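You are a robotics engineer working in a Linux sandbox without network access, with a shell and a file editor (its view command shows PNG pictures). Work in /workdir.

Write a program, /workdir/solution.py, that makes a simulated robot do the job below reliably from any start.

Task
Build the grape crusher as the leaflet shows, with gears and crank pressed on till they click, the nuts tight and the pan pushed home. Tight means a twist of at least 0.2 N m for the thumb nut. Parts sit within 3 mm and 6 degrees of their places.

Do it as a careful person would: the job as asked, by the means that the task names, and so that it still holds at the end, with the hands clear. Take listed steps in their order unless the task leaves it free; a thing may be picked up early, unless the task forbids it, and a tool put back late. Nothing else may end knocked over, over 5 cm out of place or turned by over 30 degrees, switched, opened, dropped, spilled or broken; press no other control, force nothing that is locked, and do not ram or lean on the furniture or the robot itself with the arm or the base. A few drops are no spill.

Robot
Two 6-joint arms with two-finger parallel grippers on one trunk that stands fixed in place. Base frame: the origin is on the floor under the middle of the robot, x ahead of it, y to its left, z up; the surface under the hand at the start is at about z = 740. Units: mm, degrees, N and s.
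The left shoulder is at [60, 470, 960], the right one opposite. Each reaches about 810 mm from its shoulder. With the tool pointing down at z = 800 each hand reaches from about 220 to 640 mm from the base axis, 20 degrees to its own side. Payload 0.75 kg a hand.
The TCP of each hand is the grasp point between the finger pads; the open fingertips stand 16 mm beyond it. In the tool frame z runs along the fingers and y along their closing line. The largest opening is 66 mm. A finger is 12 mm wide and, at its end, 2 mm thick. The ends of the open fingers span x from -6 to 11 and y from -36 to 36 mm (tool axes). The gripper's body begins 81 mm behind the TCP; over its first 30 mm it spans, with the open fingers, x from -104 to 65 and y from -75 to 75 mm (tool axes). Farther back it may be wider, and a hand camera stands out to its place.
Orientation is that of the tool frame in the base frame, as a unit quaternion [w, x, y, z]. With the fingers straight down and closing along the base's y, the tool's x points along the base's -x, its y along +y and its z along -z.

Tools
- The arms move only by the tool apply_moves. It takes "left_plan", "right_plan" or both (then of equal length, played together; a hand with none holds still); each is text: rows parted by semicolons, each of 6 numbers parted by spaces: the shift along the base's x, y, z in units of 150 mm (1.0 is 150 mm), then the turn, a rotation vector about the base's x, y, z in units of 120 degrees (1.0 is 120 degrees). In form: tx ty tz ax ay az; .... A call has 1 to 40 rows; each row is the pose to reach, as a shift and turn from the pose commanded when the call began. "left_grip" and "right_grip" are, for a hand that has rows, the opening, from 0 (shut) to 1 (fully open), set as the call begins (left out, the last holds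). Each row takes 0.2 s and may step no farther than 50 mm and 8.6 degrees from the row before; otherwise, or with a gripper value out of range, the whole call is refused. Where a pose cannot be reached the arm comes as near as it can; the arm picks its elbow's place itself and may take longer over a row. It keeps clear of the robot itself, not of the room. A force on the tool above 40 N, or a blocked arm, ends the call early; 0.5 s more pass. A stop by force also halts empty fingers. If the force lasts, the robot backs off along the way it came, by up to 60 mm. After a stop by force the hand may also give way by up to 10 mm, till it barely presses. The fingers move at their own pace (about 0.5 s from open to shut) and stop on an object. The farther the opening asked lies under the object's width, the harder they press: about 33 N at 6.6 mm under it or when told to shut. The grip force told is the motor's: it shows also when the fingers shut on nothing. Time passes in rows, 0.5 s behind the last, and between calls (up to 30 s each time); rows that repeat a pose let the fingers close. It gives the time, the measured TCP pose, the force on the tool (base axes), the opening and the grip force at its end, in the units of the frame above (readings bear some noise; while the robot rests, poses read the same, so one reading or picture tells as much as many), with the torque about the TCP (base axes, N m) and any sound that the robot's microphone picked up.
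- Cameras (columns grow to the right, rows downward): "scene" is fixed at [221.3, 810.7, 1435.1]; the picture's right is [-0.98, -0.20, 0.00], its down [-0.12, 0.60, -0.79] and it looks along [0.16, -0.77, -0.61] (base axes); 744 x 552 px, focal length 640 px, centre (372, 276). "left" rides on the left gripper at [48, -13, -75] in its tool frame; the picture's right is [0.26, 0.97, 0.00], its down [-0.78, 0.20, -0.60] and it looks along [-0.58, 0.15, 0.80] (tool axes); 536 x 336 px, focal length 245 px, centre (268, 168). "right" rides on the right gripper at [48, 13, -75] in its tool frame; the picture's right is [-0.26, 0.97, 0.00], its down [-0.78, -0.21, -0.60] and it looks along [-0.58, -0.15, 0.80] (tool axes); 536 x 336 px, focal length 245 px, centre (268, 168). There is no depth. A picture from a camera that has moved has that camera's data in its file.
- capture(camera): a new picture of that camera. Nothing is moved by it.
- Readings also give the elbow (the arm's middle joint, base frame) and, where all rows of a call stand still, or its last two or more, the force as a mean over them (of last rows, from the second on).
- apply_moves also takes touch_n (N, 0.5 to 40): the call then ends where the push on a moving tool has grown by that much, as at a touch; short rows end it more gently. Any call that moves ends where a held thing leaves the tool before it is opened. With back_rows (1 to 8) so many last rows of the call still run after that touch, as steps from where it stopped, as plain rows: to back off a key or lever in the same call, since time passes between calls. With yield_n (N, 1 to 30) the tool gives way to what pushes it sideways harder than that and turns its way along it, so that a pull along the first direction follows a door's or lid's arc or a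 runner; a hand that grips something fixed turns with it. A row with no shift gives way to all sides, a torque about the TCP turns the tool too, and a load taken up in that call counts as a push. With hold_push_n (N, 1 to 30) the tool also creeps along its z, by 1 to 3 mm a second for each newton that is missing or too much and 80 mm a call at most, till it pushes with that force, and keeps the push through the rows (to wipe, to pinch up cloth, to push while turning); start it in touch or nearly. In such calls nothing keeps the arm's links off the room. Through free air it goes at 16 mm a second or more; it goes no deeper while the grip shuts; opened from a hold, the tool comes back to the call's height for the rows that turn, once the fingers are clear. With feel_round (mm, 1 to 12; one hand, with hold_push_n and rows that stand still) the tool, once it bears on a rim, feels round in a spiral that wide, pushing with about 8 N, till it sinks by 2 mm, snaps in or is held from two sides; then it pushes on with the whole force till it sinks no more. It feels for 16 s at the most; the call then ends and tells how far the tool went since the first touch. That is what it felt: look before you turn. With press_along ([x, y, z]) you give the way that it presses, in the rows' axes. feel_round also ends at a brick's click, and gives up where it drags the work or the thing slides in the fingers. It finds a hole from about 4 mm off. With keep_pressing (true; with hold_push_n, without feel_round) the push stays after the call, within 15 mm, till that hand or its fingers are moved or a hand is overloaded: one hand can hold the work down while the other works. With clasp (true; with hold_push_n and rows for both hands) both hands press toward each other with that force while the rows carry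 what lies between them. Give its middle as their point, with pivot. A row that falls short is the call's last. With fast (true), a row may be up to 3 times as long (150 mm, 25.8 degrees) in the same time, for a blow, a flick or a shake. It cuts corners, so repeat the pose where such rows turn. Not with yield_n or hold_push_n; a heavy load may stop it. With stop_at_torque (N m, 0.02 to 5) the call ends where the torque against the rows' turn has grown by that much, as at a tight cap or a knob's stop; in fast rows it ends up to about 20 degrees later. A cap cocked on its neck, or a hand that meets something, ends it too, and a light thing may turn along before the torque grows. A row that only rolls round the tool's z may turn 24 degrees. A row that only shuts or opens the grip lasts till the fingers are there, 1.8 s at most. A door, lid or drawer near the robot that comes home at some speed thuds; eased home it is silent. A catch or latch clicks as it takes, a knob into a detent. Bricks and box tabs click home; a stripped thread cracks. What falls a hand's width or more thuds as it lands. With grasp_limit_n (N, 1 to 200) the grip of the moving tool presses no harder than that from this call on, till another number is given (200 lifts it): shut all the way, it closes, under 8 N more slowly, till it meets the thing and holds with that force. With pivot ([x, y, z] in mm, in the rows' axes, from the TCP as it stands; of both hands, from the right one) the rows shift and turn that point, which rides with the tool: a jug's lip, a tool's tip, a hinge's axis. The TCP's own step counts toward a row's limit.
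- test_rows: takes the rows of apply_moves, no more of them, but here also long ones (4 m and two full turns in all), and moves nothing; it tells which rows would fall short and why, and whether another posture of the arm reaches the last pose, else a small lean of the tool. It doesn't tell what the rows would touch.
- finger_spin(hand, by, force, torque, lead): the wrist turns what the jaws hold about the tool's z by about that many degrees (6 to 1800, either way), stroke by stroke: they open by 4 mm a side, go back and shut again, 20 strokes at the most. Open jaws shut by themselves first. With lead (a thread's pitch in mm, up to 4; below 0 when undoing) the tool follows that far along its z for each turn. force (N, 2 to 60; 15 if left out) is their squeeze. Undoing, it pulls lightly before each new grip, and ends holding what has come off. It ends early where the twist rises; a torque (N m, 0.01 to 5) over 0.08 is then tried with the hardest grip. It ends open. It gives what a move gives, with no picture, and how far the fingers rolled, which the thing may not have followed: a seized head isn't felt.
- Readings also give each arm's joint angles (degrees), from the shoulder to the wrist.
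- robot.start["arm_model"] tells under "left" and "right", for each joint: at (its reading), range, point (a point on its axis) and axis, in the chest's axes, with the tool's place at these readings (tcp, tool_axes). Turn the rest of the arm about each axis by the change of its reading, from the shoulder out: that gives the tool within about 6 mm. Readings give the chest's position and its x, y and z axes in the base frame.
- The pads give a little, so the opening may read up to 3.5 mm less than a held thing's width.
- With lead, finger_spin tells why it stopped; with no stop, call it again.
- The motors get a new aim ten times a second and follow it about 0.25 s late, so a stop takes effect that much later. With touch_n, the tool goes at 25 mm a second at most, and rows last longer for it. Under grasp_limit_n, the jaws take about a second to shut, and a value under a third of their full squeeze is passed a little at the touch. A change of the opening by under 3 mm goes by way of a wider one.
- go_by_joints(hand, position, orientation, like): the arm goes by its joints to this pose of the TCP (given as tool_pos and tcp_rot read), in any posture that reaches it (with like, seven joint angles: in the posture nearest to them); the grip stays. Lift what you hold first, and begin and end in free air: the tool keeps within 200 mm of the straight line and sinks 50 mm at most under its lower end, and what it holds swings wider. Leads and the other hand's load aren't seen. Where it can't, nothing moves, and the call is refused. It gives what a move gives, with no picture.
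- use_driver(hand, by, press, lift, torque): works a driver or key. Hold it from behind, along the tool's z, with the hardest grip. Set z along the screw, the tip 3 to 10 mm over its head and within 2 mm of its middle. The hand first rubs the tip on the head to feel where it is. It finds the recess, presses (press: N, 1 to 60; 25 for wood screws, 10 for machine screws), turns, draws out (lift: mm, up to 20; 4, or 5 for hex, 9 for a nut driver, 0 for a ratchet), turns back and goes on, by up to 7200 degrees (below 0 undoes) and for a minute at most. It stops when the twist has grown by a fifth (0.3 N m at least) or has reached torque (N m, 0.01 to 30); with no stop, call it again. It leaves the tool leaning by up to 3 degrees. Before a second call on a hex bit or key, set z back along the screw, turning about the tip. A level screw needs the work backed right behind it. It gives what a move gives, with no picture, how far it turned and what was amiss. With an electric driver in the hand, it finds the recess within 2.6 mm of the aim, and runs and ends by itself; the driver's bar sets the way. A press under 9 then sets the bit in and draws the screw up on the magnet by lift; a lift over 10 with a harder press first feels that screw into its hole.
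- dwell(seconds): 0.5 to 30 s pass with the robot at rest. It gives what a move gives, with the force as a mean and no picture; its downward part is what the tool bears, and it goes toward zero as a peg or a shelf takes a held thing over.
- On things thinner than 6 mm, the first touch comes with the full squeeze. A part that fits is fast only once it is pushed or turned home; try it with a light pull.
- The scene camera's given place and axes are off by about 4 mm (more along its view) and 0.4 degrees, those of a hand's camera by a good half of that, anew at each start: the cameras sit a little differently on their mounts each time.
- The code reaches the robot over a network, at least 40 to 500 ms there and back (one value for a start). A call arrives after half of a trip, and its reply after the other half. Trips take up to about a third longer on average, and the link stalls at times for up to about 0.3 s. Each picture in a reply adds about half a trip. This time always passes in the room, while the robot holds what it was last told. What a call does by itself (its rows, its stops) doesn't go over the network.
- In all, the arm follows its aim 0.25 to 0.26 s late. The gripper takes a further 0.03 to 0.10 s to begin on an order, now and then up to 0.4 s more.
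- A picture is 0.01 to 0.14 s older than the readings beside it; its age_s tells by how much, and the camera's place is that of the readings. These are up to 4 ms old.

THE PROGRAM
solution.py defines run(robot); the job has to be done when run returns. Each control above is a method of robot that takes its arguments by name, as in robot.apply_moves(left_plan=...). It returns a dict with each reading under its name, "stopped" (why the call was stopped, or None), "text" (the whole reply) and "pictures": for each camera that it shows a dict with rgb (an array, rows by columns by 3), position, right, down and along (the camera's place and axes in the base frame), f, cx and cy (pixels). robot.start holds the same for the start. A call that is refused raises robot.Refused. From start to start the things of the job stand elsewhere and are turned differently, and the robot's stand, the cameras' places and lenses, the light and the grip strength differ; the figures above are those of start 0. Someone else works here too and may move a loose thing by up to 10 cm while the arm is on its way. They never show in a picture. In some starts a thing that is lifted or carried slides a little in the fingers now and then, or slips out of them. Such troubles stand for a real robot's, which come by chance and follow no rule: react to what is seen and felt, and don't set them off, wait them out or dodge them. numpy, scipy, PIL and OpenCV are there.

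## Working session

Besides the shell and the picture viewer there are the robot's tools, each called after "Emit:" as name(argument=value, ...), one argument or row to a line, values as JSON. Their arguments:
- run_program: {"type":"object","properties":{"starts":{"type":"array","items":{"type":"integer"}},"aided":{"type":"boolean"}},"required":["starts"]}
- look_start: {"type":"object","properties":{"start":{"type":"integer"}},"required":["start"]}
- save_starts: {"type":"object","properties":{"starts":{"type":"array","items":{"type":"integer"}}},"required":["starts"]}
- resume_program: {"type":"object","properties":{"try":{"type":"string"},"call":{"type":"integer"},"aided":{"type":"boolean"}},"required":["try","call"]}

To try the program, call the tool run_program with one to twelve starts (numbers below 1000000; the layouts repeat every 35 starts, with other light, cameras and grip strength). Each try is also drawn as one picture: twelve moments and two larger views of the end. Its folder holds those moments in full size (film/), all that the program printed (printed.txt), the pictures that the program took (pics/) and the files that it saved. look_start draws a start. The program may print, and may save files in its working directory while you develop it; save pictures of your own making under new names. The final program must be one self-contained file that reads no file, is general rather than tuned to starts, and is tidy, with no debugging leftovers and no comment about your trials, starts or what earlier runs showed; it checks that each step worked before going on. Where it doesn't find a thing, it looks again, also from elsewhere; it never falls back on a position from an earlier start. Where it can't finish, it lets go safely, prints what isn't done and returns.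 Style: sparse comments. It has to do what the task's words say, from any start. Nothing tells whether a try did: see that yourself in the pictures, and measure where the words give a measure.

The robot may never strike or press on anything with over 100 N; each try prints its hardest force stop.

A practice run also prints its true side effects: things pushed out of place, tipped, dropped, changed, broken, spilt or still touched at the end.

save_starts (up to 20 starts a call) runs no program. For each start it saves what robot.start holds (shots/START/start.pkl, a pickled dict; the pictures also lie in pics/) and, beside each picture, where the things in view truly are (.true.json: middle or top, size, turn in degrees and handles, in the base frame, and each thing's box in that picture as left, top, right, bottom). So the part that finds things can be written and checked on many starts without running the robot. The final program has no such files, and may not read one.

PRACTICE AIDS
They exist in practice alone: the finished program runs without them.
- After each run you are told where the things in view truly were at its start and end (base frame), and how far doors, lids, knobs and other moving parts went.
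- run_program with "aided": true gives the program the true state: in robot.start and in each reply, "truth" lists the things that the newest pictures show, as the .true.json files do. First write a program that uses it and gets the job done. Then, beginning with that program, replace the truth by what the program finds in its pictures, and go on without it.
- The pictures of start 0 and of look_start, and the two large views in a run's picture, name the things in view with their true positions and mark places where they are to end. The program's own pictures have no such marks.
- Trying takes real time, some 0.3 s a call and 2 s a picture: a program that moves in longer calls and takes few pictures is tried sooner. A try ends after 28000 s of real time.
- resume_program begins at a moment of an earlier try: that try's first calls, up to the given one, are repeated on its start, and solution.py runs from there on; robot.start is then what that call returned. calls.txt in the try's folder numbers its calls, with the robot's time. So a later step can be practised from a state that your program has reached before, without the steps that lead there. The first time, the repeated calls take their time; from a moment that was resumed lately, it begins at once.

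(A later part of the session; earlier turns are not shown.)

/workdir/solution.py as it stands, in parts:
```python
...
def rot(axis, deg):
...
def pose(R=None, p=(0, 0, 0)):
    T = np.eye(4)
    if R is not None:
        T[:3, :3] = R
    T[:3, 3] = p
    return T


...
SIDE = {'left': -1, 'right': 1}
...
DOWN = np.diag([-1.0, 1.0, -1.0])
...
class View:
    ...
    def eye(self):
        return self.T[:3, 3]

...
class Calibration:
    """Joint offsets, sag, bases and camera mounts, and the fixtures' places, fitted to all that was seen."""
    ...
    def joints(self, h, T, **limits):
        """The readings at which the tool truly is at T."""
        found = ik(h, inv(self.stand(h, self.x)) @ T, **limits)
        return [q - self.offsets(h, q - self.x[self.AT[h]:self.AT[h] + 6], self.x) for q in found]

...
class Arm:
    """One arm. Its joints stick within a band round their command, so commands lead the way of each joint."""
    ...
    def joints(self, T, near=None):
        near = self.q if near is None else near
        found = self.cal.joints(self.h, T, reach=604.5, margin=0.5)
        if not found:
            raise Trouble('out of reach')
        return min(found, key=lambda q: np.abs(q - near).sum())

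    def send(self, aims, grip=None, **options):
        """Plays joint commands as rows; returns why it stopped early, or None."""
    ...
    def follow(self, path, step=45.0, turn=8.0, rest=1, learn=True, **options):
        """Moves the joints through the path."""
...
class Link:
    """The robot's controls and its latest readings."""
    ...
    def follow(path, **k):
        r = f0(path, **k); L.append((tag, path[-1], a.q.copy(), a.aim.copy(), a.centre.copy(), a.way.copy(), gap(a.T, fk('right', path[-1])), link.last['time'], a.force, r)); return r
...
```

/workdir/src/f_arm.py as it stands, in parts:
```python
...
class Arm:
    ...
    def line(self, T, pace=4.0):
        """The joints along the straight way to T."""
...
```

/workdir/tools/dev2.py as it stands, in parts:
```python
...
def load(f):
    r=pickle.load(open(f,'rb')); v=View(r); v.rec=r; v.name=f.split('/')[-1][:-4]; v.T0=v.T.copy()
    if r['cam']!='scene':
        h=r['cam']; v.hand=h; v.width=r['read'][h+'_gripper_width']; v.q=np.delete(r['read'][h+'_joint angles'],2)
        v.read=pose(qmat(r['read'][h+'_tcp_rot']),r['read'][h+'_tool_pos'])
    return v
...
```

```bash
cd /workdir && cat src/f_arm.py src/t1.py tools/dev2.py tools/lg.py tools/lg2.py; ls runs; cat tools/c8.py
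```

```text
# ---------------------------------------------------------------- moving an arm

class Arm:
    """One arm. Its joints stick within a band round their command, so commands lead the way of each joint."""

    def __init__(self, link, h, cal):
        self.link, self.h, self.cal = link, h, cal
        self.held = None
        self.read()
        self.aim, self.centre, self.way = self.q.copy(), np.zeros(6), np.zeros(6)

    def read(self):
        r, h = self.link.last, self.h
        w, x, y, z = r[h + '_tcp_rot']
        T = pose(Rotation.from_quat([x, y, z, w]).as_matrix(), r[h + '_tool_pos'])
        q = np.delete(np.array(r[h + '_joint angles'], float), 2)
        weight = np.repeat([1 / 0.04, 1 / 0.12], 3)
        J = jacobian(h, q) * weight[:, None]
        self.q = q + np.linalg.solve(J.T @ J + np.eye(6) / 0.08 ** 2, J.T @ (gap(T, fk(h, q)) * weight))
        self.force, self.torque = np.array(r[h + '_force']), np.array(r[h + '_wrist_torque'])
        self.width = r[h + '_gripper_width']

    @property
    def T(self):
        return self.cal.tool(self.h, self.q)

    def band(self, q):
        return np.array([0.27, 0.25 + 0.5 * abs(leverage(self.h, q)[1]), 0.45, 0.15, 0.14, 0.17])

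    def joints(self, T, near=None):
        near = self.q if near is None else near
        found = self.cal.joints(self.h, T, reach=604.5, margin=0.5)
        if not found:
            raise Trouble('out of reach')
        return min(found, key=lambda q: np.abs(q - near).sum())

    def send(self, aims, grip=None, **options):
        """Plays joint commands as rows; returns why it stopped early, or None."""
        for k in range(0, len(aims), 40):
            start = fk(self.h, self.aim)
            rows = [gap(fk(self.h, q), start) for q in aims[k:k + 40]]
            options[self.h + '_plan'] = '; '.join(' '.join('%.6f' % v for v in np.r_[d[3:] / 150, d[:3] / 120]) for d in rows)
            if grip is not None:
                options[self.h + '_grip'] = float(np.clip(grip / 66, 0, 1))
            reply = self.link.call('apply_moves', **options)
            self.aim = aims[k:k + 40][-1].copy()
            stop = reply['stopped'] or ('out of reach' if 'out of reach' in reply['text'] else None)
            if stop:
                self.aim, self.way = self.q.copy(), np.zeros(6)
                return stop
        return None

    def rows(self, marks, step, turn):
        """Cuts a path through joint commands into rows of at most step mm and turn degrees."""
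        out, last = [], self.aim
        for q in marks:
            size = np.abs(q - last).max()
            probe = [fk(self.h, last + (q - last) * t) for t in np.linspace(0, 1, 2 + int(size / 15))]
            gaps = np.array([gap(a, b) for a, b in zip(probe[1:], probe)]) * (len(probe) - 1)
            n = max(1, math.ceil(max(np.linalg.norm(gaps[:, 3:], axis=1).max() / step, np.linalg.norm(gaps[:, :3], axis=1).max() / turn, size / 14)))
            out += [last + (q - last) * (i + 1) / n for i in range(n)]
            last = q
        return out

    def follow(self, path, step=45.0, turn=8.0, rest=1, learn=True, **options):
        """Moves the joints through the path."""
        before, last, way, marks = self.q, self.q, self.way, []
        for q in path:
            way = np.clip(way + (q - last) / 0.04, -1, 1)
            lead = self.band(q) * way - self.centre
            if np.abs(q - last).max() > 1:
                marks.append(last + (q - last) / np.abs(q - last).max() * 0.3 + lead)
            marks.append(q + lead)
            before, last = last, q
        start = self.q
        stop = self.send(self.rows(marks, step, turn) + marks[-1:] * rest, **options)
        if not stop:
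            self.way = way
            if learn:
                self.learn(start if len(path) == 1 else before, last)
        return stop

    def learn(self, before, target):
        """Takes the middle of each joint's band from where the joint came to rest."""
        band, lag = self.band(self.q), self.q - self.aim
        went = (self.q - before) * self.way > 0.025
        stuck = ~went & ((target - self.q) * self.way > 0.025) & (np.abs(self.way) == 1)
        self.centre = np.where(went | stuck, lag + (band + 0.04 * stuck) * self.way, self.centre)

    def line(self, T, pace=4.0):
        """The joints along the straight way to T."""
        start, path = self.T, []
        d = gap(T, start)
        n = max(1, math.ceil(max(norm(d[3:]) / pace, norm(d[:3]) / (pace / 2))))
        for i in range(n):
            path.append(self.joints(moved(start, d * (i + 1) / n), path[-1] if path else None))
        return path

    def reach(self, T, tolerance=0.4, tries=6, **options):
        """Corrects in small steps till the tool is at T."""
        for _ in range(tries):
            d = gap(T, self.T)
            if norm(d[3:]) < tolerance and norm(d[:3]) < tolerance:
                return True
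            if self.follow([self.joints(T)], rest=0 if norm(d[3:]) < 4 else 1, **options):
                return False
        return False

    def wait(self, seconds=0.5):
        self.link.call('dwell', seconds=seconds)


class Link:
    """The robot's controls and its latest readings."""

    def __init__(self, robot):
        self.robot, self.last, self.arms = robot, robot.start, {}

    def call(self, name, **options):
        reply = getattr(self.robot, name)(**options)
        if 'left_tool_pos' in reply:
            self.last = reply
            for arm in self.arms.values():
                arm.read()
        return reply

import pickle
def toolR(az, tilt, roll):
    return rot([math.sin(math.radians(az)), -math.cos(math.radians(az)), 0], tilt) @ rot(Z, roll) @ DOWN
def run(robot):
    link = Link(robot); cal = Calibration(np.eye(4)); L = []
    link.arms = {h: Arm(link, h, cal) for h in SIDE}
    a = link.arms['right']; rng = np.random.default_rng(1)
    f0 = a.follow
    def follow(path, **k):
        r = f0(path, **k); L.append((tag, path[-1], a.q.copy(), a.aim.copy(), a.centre.copy(), a.way.copy(), gap(a.T, fk('right', path[-1])), link.last['time'], a.force, r)); return r
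    a.follow = follow
    for p, R in (([520, -130, 960.], toolR(40, 30, 0)), ([330, -330, 920.], DOWN), ([600, -60, 950.], toolR(40, 40, 20)), ([450, -200, 950.], toolR(0, 20, 80))):
        T = pose(R, p); tag = 'go'; a.follow([a.joints(T)], rest=2)
        tag = 'reach'; a.reach(T, .3, 8)
        for k in range(3):
            T = shifted(T, rng.normal(0, 1.2, 3)); tag = 'fix%d' % k; a.reach(T, .3, 8)
        for k in range(3):
            T = shifted(T, -Z * 6); tag = 'down'; a.follow(a.line(T, 3), rest=0)
        T = shifted(T, Z * 18); tag = 'up'; a.follow(a.line(T, 6), rest=0)
        tag = 'wait'; a.wait(2); L.append((tag, a.q, a.q.copy(), a.aim.copy(), a.centre.copy(), a.way.copy(), gap(a.T, T), link.last['time'], a.force, None))
        tag = 'reach'; a.reach(T, .3, 8)
        T = shifted(T, X * 10); tag = 'fwd'; a.follow(a.line(T, 3), rest=0)
    pickle.dump(L, open('log.pkl', 'wb'))
import pickle,sys,os,glob,time
sys.path.insert(0,'/workdir/tools')
for _f in sorted(glob.glob('/workdir/src/[a-k]_*.py')): exec(compile(open(_f).read(),_f,'exec'))
from PIL import Image, ImageDraw
from scipy.optimize import least_squares
np.set_printoptions(precision=2,suppress=True,linewidth=170)
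def qmat(q): return Rotation.from_quat([q[1],q[2],q[3],q[0]]).as_matrix()
def load(f):
    r=pickle.load(open(f,'rb')); v=View(r); v.rec=r; v.name=f.split('/')[-1][:-4]; v.T0=v.T.copy()
    if r['cam']!='scene':
        h=r['cam']; v.hand=h; v.width=r['read'][h+'_gripper_width']; v.q=np.delete(r['read'][h+'_joint angles'],2)
        v.read=pose(qmat(r['read'][h+'_tcp_rot']),r['read'][h+'_tool_pos'])
    return v
_s=open('/workdir/tools/dev.py').read()
exec(_s[_s.index('def overlay'):_s.index('def quickmask')]); exec(_s[_s.index('def multifit'):])
def crop_at(v,items,P,half,s):
    u,w=np.rint(v.project(P)).astype(int); return overlay(v,items,s,(u-half,w-half,u+half,w+half),v.w==536)
def shapefit(build,P0,views,T,sched,fixed=(),step=2,pw=.3,doubt=None,slack=(.15,.4),others=(),verbose=True):
    "build(p)->(solids,marks); one pose, per-view slack"
    ks=[k for k in P0 if k not in fixed]; p=dict(P0); T0=T.copy(); K=len(ks); off=np.zeros((len(views),6))
    L=np.linalg.inv(spread(5,5) if doubt is None else doubt); S=np.linalg.inv(spread(*slack))
    for sg in sched:
        so,mk=build(p); sh=Shape(so,step,mk)
        def pts(x):
            q=dict(p); q.update(zip(ks,x)); so,mk=build(q); V=np.vstack(list(so)+[m for m,_ in mk]); return V[sh.a]*(1-sh.t)+V[sh.b]*sh.t
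        x0=np.array([p[k] for k in ks],float); dP=np.array([(pts(x0+.01*e)-sh.P)/.01 for e in np.eye(K)]).reshape(K,len(sh.P),3)
        N=K+6+6*len(views); H=np.zeros((N,N)); g=np.zeros(N); rs=[]
        for j,v in enumerate(views):
            U=moved(T,off[j]); s=Sight(v,sh,U,others); b=slice(K+6+6*j,K+12+6*j); H[b,b]+=S; g[b]-=S@off[j]
            if len(s.i)<5: rs.append(0); continue
            Q,uv,n,size=s.lines(U); e,tr=nearest_edge(*find_edges(v,uv,n,max(3,round(2.5*sg))),sg)
            a=(np.c_[n,-(n*Q[:,:2]).sum(1)/Q[:,2]]*v.f/Q[:,2:])@v.T[:3,:3].T
            Jp=np.hstack([np.cross(sh.P[s.i]@U[:3,:3].T,a)*math.pi/180,a]); Jk=np.einsum('kni,ni->nk',dP[:,s.i],a@U[:3,:3])
            J=np.hstack([Jk,Jp,Jp]); w=tr*np.minimum(size,14)*np.where(s.outline,1,.6)/(8*sg**2); ix=np.r_[np.arange(K+6),K+6+6*j+np.arange(6)]
            H[np.ix_(ix,ix)]+=J.T@(J*w[:,None]); g[ix]+=J.T@(w*e); rs.append(tr@size/size.sum())
        H[:K,:K]+=np.eye(K)*pw**2*(1 if sg<3.5 else 10); H[K:K+6,K:K+6]+=L; g[K:K+6]+=L@gap(T0,T)
        dx=np.linalg.solve(H,g)
        for k,d_ in zip(ks,dx): p[k]+=d_
        T=moved(T,dx[K:K+6]); off+=dx[K+6:].reshape(-1,6)
    if verbose: print({k:round(float(v),1) for k,v in p.items()},np.array(rs),gap(T,T0))
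    so,mk=build(p); return p,Shape(so,step,mk),[moved(T,d) for d in off],T
def getter(p): return lambda s:[p[k] for k in s.split()]
SCH=(6,5,4,4,3,3,2,2,1.5,1.5,1,1,.8,.8,.7,.7,.7)
import pickle,sys,numpy as np
np.set_printoptions(precision=2,suppress=True,linewidth=200,floatmode='fixed',sign=' ')
L=pickle.load(open(sys.argv[1],'rb')); a,b=int(sys.argv[2]),int(sys.argv[3])
for tag,t,q,aim,c,w,e,tm,F,r in L[a:b]:
    print('%-5s'%tag,'err',q-t,'lag',q-aim,''.join('+' if x>.9 else '-' if x<-.9 else '.' for x in w),np.round(e[3:],1),r or '')
import pickle,sys,numpy as np,cv2
W=np.full((4*250,6*300,3),255,np.uint8)
r=0
for f in sys.argv[1:]:
    L=pickle.load(open(f,'rb')); seg=[i for i,l in enumerate(L) if l[0]=='go']+[len(L)]
    for a,b in list(zip(seg,seg[1:]))[:2]:
        q=np.array([l[2] for l in L[a:b]]); aim=np.array([l[3] for l in L[a:b]])
        print(q[0].round(0))
        for j in range(6):
            pre=aim[1:,j]-q[:-1,j]; post=aim[1:,j]-q[1:,j]; c=np.median(post)
            o=np.array([j*300+150,r*250+125])
            cv2.line(W,(o[0]-140,o[1]),(o[0]+140,o[1]),(200,200,200)); cv2.line(W,(o[0],o[1]-120),(o[0],o[1]+120),(200,200,200))
            cv2.line(W,(o[0]-110,o[1]+110),(o[0]+110,o[1]-110),(200,200,255))
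            for t in (-1,-.5,.5,1): cv2.line(W,(int(o[0]+t*110),o[1]-3),(int(o[0]+t*110),o[1]+3),(0,0,0))
            for x,y in zip(pre-c,post-c): cv2.circle(W,(int(o[0]+np.clip(x,-1.3,1.3)*110),int(o[1]-np.clip(y,-1.1,1.1)*110)),2,(0,0,0),-1)
        r+=1
cv2.imwrite('v/a.png',W)
003_start22
004_start0
005_start0
006_start0
007_start1
007_start2
007_start3
007_start4
008_start1
008_start15
008_start4
009_start0
010_start0
010_start1
__name__='x'; exec(open('/workdir/tools/c7.py').read())
cal.x,cal.cov,cal.seen=pickle.load(open('v/cal0.pkl','rb'))
for v in A.values(): prep(v)
sv.T=cal.camera('scene',None)
G=cal.fixture('frame')@inv(at(478,-50,740))
def flip(k,u,w): return np.array([535-u,335-w],float)
def tp(T,k,u,w,z): return put(inv(T),A[k].on_plane(flip(k,u,w),z))
RB=G@pose(rot(Z,4),[434,-255,740]); HB=G@at(366,153,740)
def main():
    print(tp(RB,'rol04',156,53,751),tp(RB,'rol04',516,218,751),tp(RB,'rol00',172,99,751),tp(RB,'gear00',278,99,751),tp(RB,'gear02',476,238,751),tp(RB,'gear05',139,61,751))
    print(tp(HB,'Lcrank00',352,80,751),tp(HB,'Lcrank05',293,296,751),tp(HB,'Lblk00',335,82,751),tp(HB,'Lpan02',13,182,751),tp(HB,'Lpan02',351,102,751))
    for k,t in (('L',(428,-326,776)),('g',(490,-388,795)),('g',(494,-452,795))): print(k,put(inv(RB)@G,t))
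```

View /workdir/start0/pics/000_scene.png

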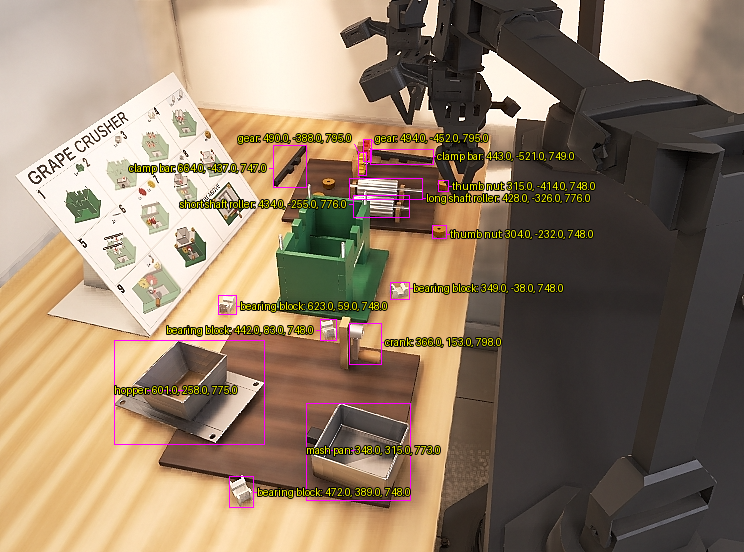

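```bash
cd /workdir && cat tools/c7.py; cat tools/dev.py | head -60; python3 tools/lg.py runs/010_start0/log.pkl 0 50
```

```text
exec(open('/workdir/tools/dev2.py').read())
s=pickle.load(open('shots/0/start.pkl','rb')); sv=View(s['pictures']['scene']); sv.camera='scene'; sv.q=None
cal=Calibration(sv.T); cal.base['frame']=at(478,-50,740)
cal.cov[50:53,50:53]=np.diag([25,25,4]); cal.sigma[50:53]=[5,5,2]
def prep(v):
    v.camera=v.hand; v.q=min(ik(v.hand,v.T0@inv(nominal_mount(v.hand)),606),key=lambda q:np.abs(q-v.q).sum())
    v.T=cal.camera(v.hand,v.q); v.set_fingers(cal.tool(v.hand,v.q),v.width)
def see(v,name,shape,others=()):
    if v.camera!='scene': v.place(cal.camera(v.camera,v.q))
    else: v.T=cal.camera('scene',None)
    T,D=cal.expect(v,name); t=time.time(); f=locate(v,shape,T,D,others)
    ok=f.support>.4 and f.size>150
    if ok: cal.add(v,name,f)
    if f.size>150: print(getattr(v,'name','scene'),name,'sup %.2f size %d strain %.1f'%(f.support,f.size,f.strain),gap(f.T,T),'%.2fs'%(time.time()-t))
    return f
A={v.name:v for v in map(load,sorted(glob.glob('runs/006_start0/*.pkl')))}
for h in SIDE:
    v=View(s['pictures'][h]); v.camera=h; v.q=np.delete(s[h+'_joint angles'],2); v.T=cal.camera(h,v.q); fit_fingers(v,cal,s[h+'_gripper_width'])
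if __name__=='__main__':
    see(sv,'frame',FRAME)
    for k,v in A.items():
        prep(v)
        if k[0]=='f' or k in('Lcrank01','Lcrank02','Lhop02','Lhop03','Lpan02','blk00','rol01','gear02','rol00'): see(v,'frame',FRAME)
    print(cal.x[:22],cal.x[22:44],cal.x[44:],sep='\n')
    for v in A.values(): prep(v)
    sv.T=cal.camera('scene',None)
    sheet([overlay(A[k],[(FRAME,cal.fixture('frame'))],2,None,True).resize((804,504)) for k in ('Lcrank02','Lhop03','rol01','f07')],'v/a.png',2)
    pickle.dump((cal.x,cal.cov,cal.seen),open('v/cal0.pkl','wb'))
import pickle,sys,os
sys.path.insert(0,'/workdir/tools')
exec(open('/workdir/src/x_base.py').read())
exec(open('/workdir/src/v_core.py').read())
from PIL import Image, ImageDraw
from scipy.optimize import least_squares
np.set_printoptions(precision=2,suppress=True,linewidth=170)
def load(f):
    r=pickle.load(open(f,'rb')); v=View(r); v.rec=r; v.name=f.split('/')[-1]; v.T0=v.T.copy()
    if r['cam']!='scene':
        h=r['cam']; v.hand=h; v.width=r['read'][h+'_gripper_width']; v.q=np.delete(r['read'][h+'_joint angles'],2)
        g=v.rgb.max(2).astype(float)
    return v
def overlay(v,items,s=3,crop=None,flip=False):
    im=Image.fromarray(v.rgb).resize((v.w*s,v.h*s),Image.BICUBIC); d=ImageDraw.Draw(im)
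    for sh,T in items:
        C=inv(v.T)@T; i,o=sh.seen(inv(C)[:3,3])
        a=v.pixel(put(C,sh.P[i]-sh.T[i]*sh.length[i,None]*.25)); b=v.pixel(put(C,sh.P[i]+sh.T[i]*sh.length[i,None]*.25))
        ok=v.clear(a)
        for p,q,k in zip((a+.5)*s-.5,(b+.5)*s-.5,ok): d.line((*p,*q),fill=(255,0,255) if k else (0,200,255))
    if crop is not None: im=im.crop([int(x*s) for x in crop])
    return im.rotate(180) if flip else im
def sheet(ims,out,cols):
    w=max(i.width for i in ims); h=max(i.height for i in ims)
    W=Image.new('RGB',(w*cols,h*((len(ims)+cols-1)//cols)))
    for i,im in enumerate(ims): W.paste(im,((i%cols)*w,(i//cols)*h))
    W.save(out)
def quickmask(vs):
    for h in ('left','right'):
        L=[v for v in vs if getattr(v,'hand',None)==h]
        if not L: continue
        f=f'/workdir/v/mask_{h}.npy'
        if not os.path.exists(f):
            A=np.array([v.rgb for v in L]).astype(float)
            m=(np.percentile(A.max(3),85,axis=0)<110)
            np.save(f,m)
        m=np.load(f)
        m=cv2.dilate(cv2.morphologyEx(m.astype(np.uint8),cv2.MORPH_OPEN,np.ones((3,3))),np.ones((7,7)))>0
        for v in L: v.free=~m
def dimfit(build,P0,views,Ts,sched=(6,4,3,2,1.5,1,.8,.7),fixed=(),step=3,pw=.3,cw=(.05,.02),verbose=True):
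    "build(p)->(solids,marks). Ts: object pose for each view (refined). returns p, Ts"
    ks=[k for k in P0 if k not in fixed]; p=dict(P0); Ts=[T.copy() for T in Ts]
    for sg in sched:
        so,mk=build(p); sh=Shape(so,step,mk); obs=[]
        for v,T in zip(views,Ts):
            C=inv(v.T)@T; i,o=sh.seen(inv(C)[:3,3])
            uv=v.pixel(put(C,sh.P[i])); tg=v.pixel(put(C,sh.P[i]+.1*sh.T[i]))-uv
            ok=v.clear(uv)&(np.linalg.norm(tg,axis=1)>.02); i,uv,tg=i[ok],uv[ok],unit(tg[ok])
            n=tg[:,::-1]*[1,-1]; at,pw_=find_edges(v,uv,n,max(3,round(2.5*sg)))
            e,w=nearest_edge(at,pw_,sg); obs.append((i,uv+n*e[:,None],n,np.sqrt(w)/sg))
        def pts(x):
            q=dict(p); q.update(zip(ks,x)); so,mk=build(q); V=np.vstack(list(so)+[m for m,_ in mk]); return V[sh.a]*(1-sh.t)+V[sh.b]*sh.t
        x0=np.array([p[k] for k in ks],float); P=pts(x0); dP=[(pts(x0+.01*e)-P)/.01 for e in np.eye(len(ks))]
        N=len(ks)+6*len(views); H=np.zeros((N,N)); g=np.zeros(N); rs=[]
        for j,(v,T,(i,tu,n,w)) in enumerate(zip(views,Ts,obs)):
            C=inv(v.T)@T
            f=lambda P,C=C:((v.pixel(put(C,P))-tu)*n).sum(1)*w
            r=f(P[i]); J=np.zeros((len(i),N))
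            for k in range(len(ks)): J[:,k]=(f(P[i]+.01*dP[k][i])-r)/.01
            for k in range(6):
go    err [-0.10  0.06  1.22  0.46 -1.01 -0.37] lag [ 0.17 -0.54  1.67  0.31 -0.87 -0.20] -+-+-- [-1.80 -1.30 -7.10] 
reach err [ 0.03  0.09 -0.55 -0.32  0.91  0.24] lag [-0.34  0.44  1.12  0.29 -0.24 -0.30] +.--++ [-0.10 -0.60  1.20] 
reach err [ 0.04  0.04  0.28  0.22 -0.27  0.24] lag [-0.09  0.69  0.50  0.21 -0.23  0.28] .-++-- [-0.90  0.50 -1.80] 
reach err [ 0.04  0.08 -0.24 -0.22  0.10 -0.32] lag [ 0.18  0.77  1.16  0.29 -0.42 -0.08] .---+- [ 0.70  0.30  0.60] 
reach err [-0.06  0.02 -0.05  0.20  0.14 -0.04] lag [ 0.14  0.76  0.21  0.18  0.00 -0.45] --++-+ [-0.10 -0.20 -0.10] 
fix0  err [-0.04 -0.11  0.18 -0.41 -0.19  0.27] lag [-0.44 -0.54  1.29  0.07 -0.34 -0.18] ++--.+ [ 0.70 -1.30  0.10] 
fix0  err [ 0.12  0.24 -0.28 -0.08 -0.22  0.27] lag [-0.32 -0.30  1.01 -0.31 -0.54  0.43] ++-++- [ 0.90  1.90 -0.20] 
fix0  err [ 0.10  0.20  0.22  0.27 -0.13 -0.52] lag [ 0.32  1.09  0.33 -0.04 -0.63 -0.13] --+++- [-1.40  1.10 -3.20] 
fix0  err [ 0.04  0.21 -0.35  0.04  0.26  0.12] lag [ 0.32  1.29  0.88  0.31 -0.37 -0.35] ----++ [ 0.30  0.90 -0.10] 
fix0  err [-0.00  0.08 -0.15 -0.03  0.11  0.12] lag [ 0.32  1.33 -0.17  0.28  0.02  0.11] --+--- [ 0.30  0.10  0.00] 
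fix1  err [-0.01 -0.08  0.41 -0.29 -0.43  0.31] lag [-0.24  1.25  0.24 -0.02 -0.41  0.03] +-+--+ [ 0.20 -1.00 -1.30] 
fix1  err [-0.00 -0.11  0.25 -0.03 -0.08  0.22] lag [-0.24 -0.06  1.40 -0.35 -0.77  0.59] ++-++- [-0.60 -0.60 -0.40] 
fix1  err [ 0.03 -0.10  0.16  0.10  0.02  0.10] lag [-0.21 -0.12  1.56 -0.25 -0.74  0.69] ++-++- [-0.90 -0.00 -0.10] 
fix1  err [ 0.07 -0.10 -0.25  0.25  0.26 -0.89] lag [ 0.04 -0.19  1.31  0.30 -0.39 -0.20] .+--.- [-0.50  1.20  2.40] 
fix1  err [ 0.05 -0.16  0.89  0.07 -0.72  0.21] lag [ 0.38 -0.31  1.29  0.33 -0.92 -0.33] -++--+ [-1.70 -0.50 -3.20] 
fix1  err [-0.03 -0.12 -0.67 -0.03  0.70  0.14] lag [ 0.31 -0.39  1.53  0.30 -0.50  0.15] -+--+- [ 0.80  0.10  4.60] 
fix1  err [-0.09 -0.12  0.14  0.44 -0.27 -0.57] lag [-0.01 -0.51  0.77  0.65 -0.48 -0.43] .++.-- [ 0.10  0.30  0.80] 
fix1  err [-0.08  0.07 -0.66 -0.08  0.67  0.32] lag [-0.31 -0.40  1.00  0.22 -0.09 -0.44] ++--++ [ 1.20 -0.30  2.70] 
fix2  err [-0.17  0.10  0.18  0.27 -0.24  0.15] lag [-0.44  0.89  0.28  0.49 -0.06  0.05] +-+--- [ 0.60 -0.80 -1.80] 
fix2  err [ 0.16  0.13 -0.07 -0.36 -0.00  0.10] lag [-0.28  0.99  1.11  0.09 -0.34  0.11] +---+- [-0.20  0.70 -0.90] 
fix2  err [-0.01 -0.17  0.47  0.47 -0.20 -0.49] lag [ 0.25  0.78  0.79  0.26 -0.54 -0.38] --.++- [-1.80  0.00 -1.20] 
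fix2  err [-0.10 -0.06 -0.29 -0.46 -0.02  0.50] lag [ 0.10 -0.47  1.29  0.10 -0.51 -0.22] .+--++ [ 2.30 -1.00  2.60] 
fix2  err [-0.04  0.04 -0.15  0.20  0.21 -0.03] lag [-0.43 -0.43  0.24  0.01 -0.30  0.08] +++++- [-0.10  0.10  0.20] 
down  err [ 0.06  0.17 -0.32 -0.03  0.36 -0.05] lag [-0.37 -0.26 -0.08  0.27  0.34  0.03] +++--- [-0.10  0.60 -0.20] 
down  err [ 0.08  0.02 -0.08  0.59 -0.16 -0.41] lag [ 0.11 -0.24 -0.12  0.56  0.18 -0.38] .+++-- [-0.60  2.30  0.70] 
down  err [-0.04  0.06  0.22 -0.48 -0.47 -0.05] lag [ 0.13 -0.18  0.09  0.38 -0.29 -0.76] -++--+ [ 1.30 -1.00 -1.30] 
up    err [-0.03  0.44 -0.51  0.41  0.31  0.50] lag [-0.15  1.45  0.49  0.50 -0.26 -0.26] .--+++ [ 0.50  1.40 -1.40] 
wait  err [ 0.00  0.00  0.00  0.00  0.00  0.00] lag [-0.14  1.27  0.45  0.47 -0.19 -0.16] .--+++ [ 0.40  1.40  0.40] 
reach err [-0.02 -0.09  0.32 -0.31  0.02  0.10] lag [-0.24  1.32 -0.09  0.48  0.04  0.18] .-+--- [-0.60 -1.60 -1.40] 
reach err [ 0.04 -0.16  0.41 -0.36 -0.23  0.07] lag [-0.29 -0.03  1.22 -0.18 -0.20  0.25] .+-+-- [-0.60 -1.10 -0.90] 
reach err [ 0.05 -0.13 -0.21 -0.03  0.12  0.03] lag [ 0.03 -0.12  0.97 -0.17 -0.36  0.28] .+-++- [ 0.20  0.70  2.50] 
reach err [ 0.04 -0.17  0.46  0.16 -0.47 -0.07] lag [ 0.21 -0.29  0.53 -0.01 -0.55  0.21] -+++-- [-0.90  0.20 -0.70] 
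reach err [-0.04 -0.08 -0.46  0.21  0.77 -0.24] lag [ 0.13 -0.33  0.97  0.50 -0.07 -0.35] -+--+. [-0.40 -0.00  2.60] 
reach err [-0.07 -0.09  0.23 -0.01 -0.35 -0.19] lag [-0.19 -0.41  0.30  0.45 -0.14 -0.32] .++--+ [ 0.50 -0.60 -0.10] 
reach err [ 0.19  0.23 -0.61 -0.49  0.50  0.44] lag [-0.23 -0.15  0.59 -0.07  0.09  0.12] ++-.++ [ 0.40  1.20  1.00] 
reach err [ 0.16  0.16  0.30 -0.01 -0.13  0.03] lag [ 0.48  1.21 -0.01 -0.34  0.24  0.49] --++-- [-1.70  0.70 -3.50] 
fwd   err [-0.01 -0.15 -0.12  0.28 -0.08 -0.39] lag [ 0.42 -0.14  0.76 -0.06 -0.12  0.10] -+-++- [ 0.30  0.90  2.50] 
go    err [ 0.20 -1.76 -0.11  0.07  0.96  0.26] lag [ 0.63 -0.86 -0.24  0.31  0.84  0.36] --+-+- [-2.00  0.40  9.80] 
reach err [-0.38  0.16  0.17  0.05 -0.32 -0.42] lag [ 0.25 -1.56 -0.07  0.36  0.80 -0.06] -++--- [ 0.80 -1.60 -1.70] 
reach err [-0.20  0.17 -0.64  0.09  0.32 -0.14] lag [-0.49 -0.51  0.19  0.41  0.84 -0.54] +---++ [ 2.60  0.50  2.00] 
reach err [ 0.37  0.12  0.35 -0.16 -0.25  0.66] lag [-0.12 -0.44 -0.36  0.20  0.87  0.12] +-+--+ [-1.80  0.70 -2.20] 
reach err [-0.02  0.03  0.09  0.12 -0.14 -0.08] lag [ 0.40 -0.42  0.62  0.02  0.45  0.38] ---++- [-0.20  0.20 -0.50] 
reach err [-0.14  0.04 -0.01  0.15 -0.08 -0.23] lag [ 0.14 -0.37  0.61  0.47  0.37 -0.20] .---++ [ 0.40 -0.10 -0.20] 
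reach err [-0.22 -0.00 -0.13  0.18  0.18 -0.31] lag [-0.50 -0.41  0.33  0.61  0.55 -0.46] +-.-++ [ 0.40 -0.50  0.60] 
reach err [ 0.24 -0.02  0.17 -0.24 -0.39 -0.01] lag [-0.22 -0.46 -0.24  0.33  0.44 -0.43] +-+--+ [ 0.00  0.70 -0.70] 
reach err [ 0.12 -0.02 -0.18 -0.11  0.27  0.17] lag [ 0.44 -0.65  0.48 -0.08  0.43 -0.26] -.-+++ [ 0.00  0.30  0.90] 
fix0  err [-0.41 -0.00 -0.07  0.47 -0.13 -0.28] lag [ 0.03 -0.78 -0.07  0.39  0.58 -0.20] -..+-- [ 1.10 -0.20  0.30] 
fix0  err [-0.06  0.03  0.30 -0.07 -0.02 -0.03] lag [-0.56 -0.77 -0.12  0.62  0.28 -0.58] +.+-++ [-1.30 -1.30 -1.50] 
fix0  err [ 0.32 -0.04 -0.57 -0.18  0.48  0.50] lag [-0.24 -0.51  0.21  0.18  0.77 -0.07] +.-.++ [ 1.00  1.90  2.90] 
fix0  err [-0.28  0.01  0.48  0.04 -0.49 -0.43] lag [ 0.02 -0.93 -0.21  0.36  0.56 -0.16] -.++-- [-0.40 -1.80 -2.30] 
```

```bash
cd /workdir && cat > src/t2.py <<'EOF'

import pickle
def toolR(az, tilt, roll):
    return rot([math.sin(math.radians(az)), -math.cos(math.radians(az)), 0], tilt) @ rot(Z, roll) @ DOWN
def run(robot):
    link = Link(robot); cal = Calibration(np.eye(4)); L = []
    link.arms = {h: Arm(link, h, cal) for h in SIDE}
    a = link.arms['right']; rng = np.random.default_rng(1)
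    def go(tag, d, n, rest=0):
        q0 = a.aim.copy()
        r = a.send([q0 + d * (i + 1) / n for i in range(n)] + [q0 + d] * rest)
        L.append((tag, a.aim.copy(), a.q.copy(), link.last['time'], a.force, a.torque, r))
    for p, R in (([520, -130, 960.], toolR(40, 30, 0)),):
        a.follow([a.joints(pose(R, p))], rest=2)
        go('pre', np.ones(6) * 2, 10)
        for k in range(14): go('up', np.ones(6) * .1, 1)
        for k in range(26): go('down', np.ones(6) * -.1, 1)
        for n in (1, 4, 12):
            for k in range(16):
                go('ramp%d' % n, (-1) ** k * rng.uniform(.3, 2.2, 6), n)
        for k in range(6): go('still', np.zeros(6), 1)
    pickle.dump(L, open('log.pkl', 'wb'))
EOF
cat src/[a-k]_*.py src/t2.py > solution.py
```

```text
(no output)
```

Emit:
run_program(
  starts=[0,1],
)

```text
start 0: the program ran to its end; ended at 136 s after 96 calls; force stops 0; side effects: none; picture: runs/011_start0/film.png
truly, at the start (base frame, mm): mash pan middle [348.0, 315.0, 773.0], turned 81.0 degrees; bearing block middle [623.0, 59.0, 748.0], turned 89.0 degrees; bearing block middle [349.0, -38.0, 748.0], turned 29.0 degrees; bearing block middle [442.0, 83.0, 748.0], turned -59.0 degrees; bearing block middle [472.0, 389.0, 748.0], turned -45.0 degrees; short shaft roller middle [434.0, -255.0, 776.0], turned -86.0 degrees; long shaft roller middle [428.0, -326.0, 776.0], turned -86.0 degrees; clamp bar middle [443.0, -521.0, 749.0], turned 176.0 degrees; clamp bar middle [664.0, -437.0, 747.0], turned -94.0 degrees; hopper middle [601.0, 258.0, 775.0], turned -15.0 degrees; gear middle [490.0, -388.0, 795.0], turned -86.0 degrees; gear middle [494.0, -452.0, 795.0], turned -86.0 degrees; crank middle [366.0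, 153.0, 798.0], turned -90.0 degrees; thumb nut middle [304.0, -232.0, 748.0], turned -22.0 degrees; thumb nut middle [560.0, -285.0, 759.0], turned -61.0 degrees; thumb nut middle [315.0, -414.0, 748.0], turned 32.0 degrees
truly, at the end (base frame, mm): mash pan middle [348.0, 315.0, 773.0], turned 81.0 degrees; bearing block middle [623.0, 59.0, 748.0], turned 89.0 degrees; bearing block middle [349.0, -38.0, 748.0], turned 29.0 degrees; bearing block middle [442.0, 83.0, 748.0], turned -59.0 degrees; bearing block middle [472.0, 389.0, 748.0], turned -45.0 degrees; short shaft roller middle [434.0, -255.0, 776.0], turned -86.0 degrees; long shaft roller middle [428.0, -326.0, 776.0], turned -86.0 degrees; clamp bar middle [443.0, -521.0, 749.0], turned 176.0 degrees; clamp bar middle [664.0, -437.0, 747.0], turned -94.0 degrees; hopper middle [601.0, 258.0, 775.0], turned -15.0 degrees; gear middle [490.0, -388.0, 795.0], turned -86.0 degrees; gear middle [494.0, -452.0, 795.0], turned -86.0 degrees; crank middle [366.0, 153.0, 798.0], turned -90.0 degrees; thumb nut middle [304.0, -232.0, 748.0], turned -22.0 degrees; thumb nut middle [315.0, -414.0, 748.0], turned 32.0 degrees; thumb nut middle [554.0, -347.0, 759.0], turned 27.0 degrees

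start 1: the program ran to its end; ended at 123 s after 96 calls; force stops 0; side effects: none; picture: runs/011_start1/film.png
truly, at the start (base frame, mm): mash pan middle [360.0, 218.0, 773.0], turned 62.0 degrees; bearing block middle [385.0, -182.0, 748.0], turned -125.0 degrees; bearing block middle [485.0, -16.0, 749.0], turned -16.0 degrees; bearing block middle [370.0, -103.0, 748.0], turned -151.0 degrees; bearing block middle [512.0, 282.0, 754.0], turned 90.0 degrees; short shaft roller middle [468.0, -344.0, 776.0], turned -92.0 degrees; long shaft roller middle [456.0, -413.0, 776.0], turned -92.0 degrees; clamp bar middle [442.0, -275.0, 749.0], turned -178.0 degrees; clamp bar middle [665.0, -358.0, 749.0], turned 86.0 degrees; hopper middle [561.0, 136.0, 776.0], turned 7.0 degrees; gear middle [512.0, -481.0, 795.0], turned -92.0 degrees; gear middle [510.0, -545.0, 795.0], turned -92.0 degrees; crank middle [382.0, 52.0, 798.0], turned -90.0 degrees; thumb nut middle [306.0, -510.0, 748.0], turned -43.0 degrees; thumb nut middle [311.0, -571.0, 748.0], turned 134.0 degrees; thumb nut middle [589.0, -495.0, 759.0], turned -79.0 degrees
truly, at the end (base frame, mm): mash pan middle [360.0, 218.0, 773.0], turned 62.0 degrees; bearing block middle [385.0, -182.0, 748.0], turned -125.0 degrees; bearing block middle [485.0, -16.0, 749.0], turned -16.0 degrees; bearing block middle [370.0, -103.0, 748.0], turned -151.0 degrees; bearing block middle [512.0, 282.0, 754.0], turned 90.0 degrees; short shaft roller middle [468.0, -344.0, 776.0], turned -92.0 degrees; long shaft roller middle [456.0, -413.0, 776.0], turned -92.0 degrees; clamp bar middle [442.0, -275.0, 749.0], turned -178.0 degrees; clamp bar middle [665.0, -358.0, 749.0], turned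 86.0 degrees; hopper middle [561.0, 136.0, 776.0], turned 7.0 degrees; crank middle [382.0, 52.0, 798.0], turned -90.0 degrees; thumb nut middle [306.0, -510.0, 748.0], turned -43.0 degrees; thumb nut middle [311.0, -571.0, 748.0], turned 134.0 degrees; crusher frame middle [515.0, -150.0, 811.0], turned -90.0 degrees; grape crusher leaflet middle [832.0, -156.0, 873.0], turned -91.0 degrees; hopper board middle [457.0, 141.0, 787.0], turned -90.0 degrees
```

```bash
cd /workdir && cat > tools/lg3.py <<'EOF'
import pickle,sys,numpy as np,cv2
np.set_printoptions(precision=2,suppress=True,linewidth=200,floatmode='fixed',sign=' ')
W=np.full((6*150,1400,3),255,np.uint8)
for r,f in enumerate(sys.argv[1:]):
    L=pickle.load(open(f,'rb')); aim=np.array([l[1] for l in L]); q=np.array([l[2] for l in L]); lag=q-aim
    for j in range(6):
        c=np.median(lag[:,j]); y0=j*150+75
        cv2.line(W,(r*700,y0),(r*700+690,y0),(200,200,200))
        for t in (-.5,.5): cv2.line(W,(r*700,int(y0+t*70)),(r*700+690,int(y0+t*70)),(235,235,235))
        for i in range(len(L)):
            d=aim[i,j]-aim[i-1,j] if i else 1
            p=(int(r*700+10+i*7),int(y0-(lag[i,j]-c)*70))
            cv2.circle(W,p,2,(0,0,255) if d>0 else (255,0,0) if d<0 else (0,0,0),-1)
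            if i and L[i][0]!=L[i-1][0]: cv2.line(W,(p[0]-4,y0-70),(p[0]-4,y0+70),(200,200,200))
    print(np.median(lag,0),q[0])
cv2.imwrite('v/a.png',W)
EOF
python3 tools/lg3.py runs/011_start0/log.pkl runs/011_start1/log.pkl
```

```text
[ 0.14  0.34  0.99  0.03 -0.49  0.05] [ 37.09  27.44  80.84   5.06  47.19  35.88]
[ 0.16  0.28  1.38 -0.09 -0.69  0.15] [ 37.07  27.31  81.39   5.17  46.73  35.74]
```

View /workdir/v/a.png

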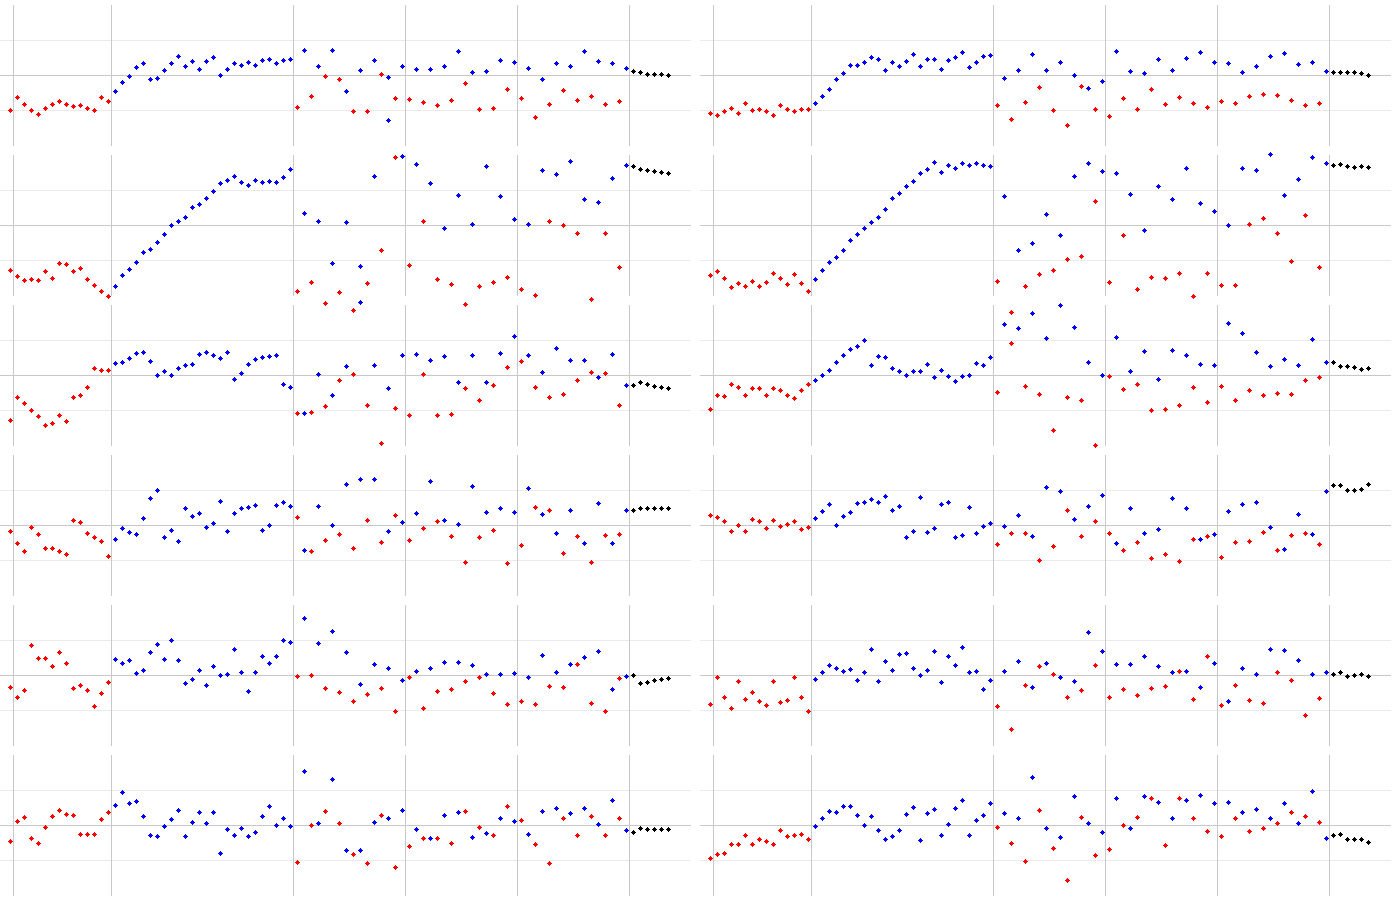

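```bash
cd /workdir && cat > tools/lg4.py <<'EOF'
import pickle,sys,numpy as np,cv2
np.set_printoptions(precision=2,suppress=True,linewidth=200,floatmode='fixed',sign=' ')
W=np.full((6*150,1400,3),255,np.uint8)
for r,f in enumerate(sys.argv[1:]):
    L=pickle.load(open(f,'rb')); aim=np.array([l[1] for l in L]); q=np.array([l[2] for l in L]); lag=q-aim
    for j in range(6):
        c=np.median(lag[:,j]); y0=j*150+75; m=np.median(aim[:41,j])
        cv2.line(W,(r*700,y0),(r*700+690,y0),(200,200,200))
        last=None
        for i in range(len(L)):
            if L[i][0]=='ramp1': continue
            d=aim[i,j]-aim[i-1,j] if i else 1
            p=(int(r*700+400+(aim[i,j]-m)*90),int(y0-(lag[i,j]-c)*70))
            col=(0,0,255) if d>0 else (255,0,0) if d<0 else (0,0,0)
            cv2.circle(W,p,2,col,-1 if i<41 else 1)
            if 0<i<41: cv2.line(W,last,p,col)
            last=p
    print(np.corrcoef(np.diff(lag[1:41],axis=0).T))
cv2.imwrite('v/a.png',W)
EOF
python3 tools/lg4.py runs/011_start0/log.pkl runs/011_start1/log.pkl
```

```text
[[ 1.00  0.26  0.03 -0.44  0.01  0.62]
 [ 0.26  1.00 -0.24  0.02  0.24 -0.04]
 [ 0.03 -0.24  1.00 -0.08 -0.49  0.13]
 [-0.44  0.02 -0.08  1.00  0.14 -0.57]
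 [ 0.01  0.24 -0.49  0.14  1.00  0.06]
 [ 0.62 -0.04  0.13 -0.57  0.06  1.00]]
[[ 1.00  0.09 -0.04 -0.56  0.03  0.79]
 [ 0.09  1.00 -0.18  0.11  0.63  0.06]
 [-0.04 -0.18  1.00  0.01 -0.26 -0.12]
 [-0.56  0.11  0.01  1.00  0.04 -0.72]
 [ 0.03  0.63 -0.26  0.04  1.00  0.31]
 [ 0.79  0.06 -0.12 -0.72  0.31  1.00]]
```

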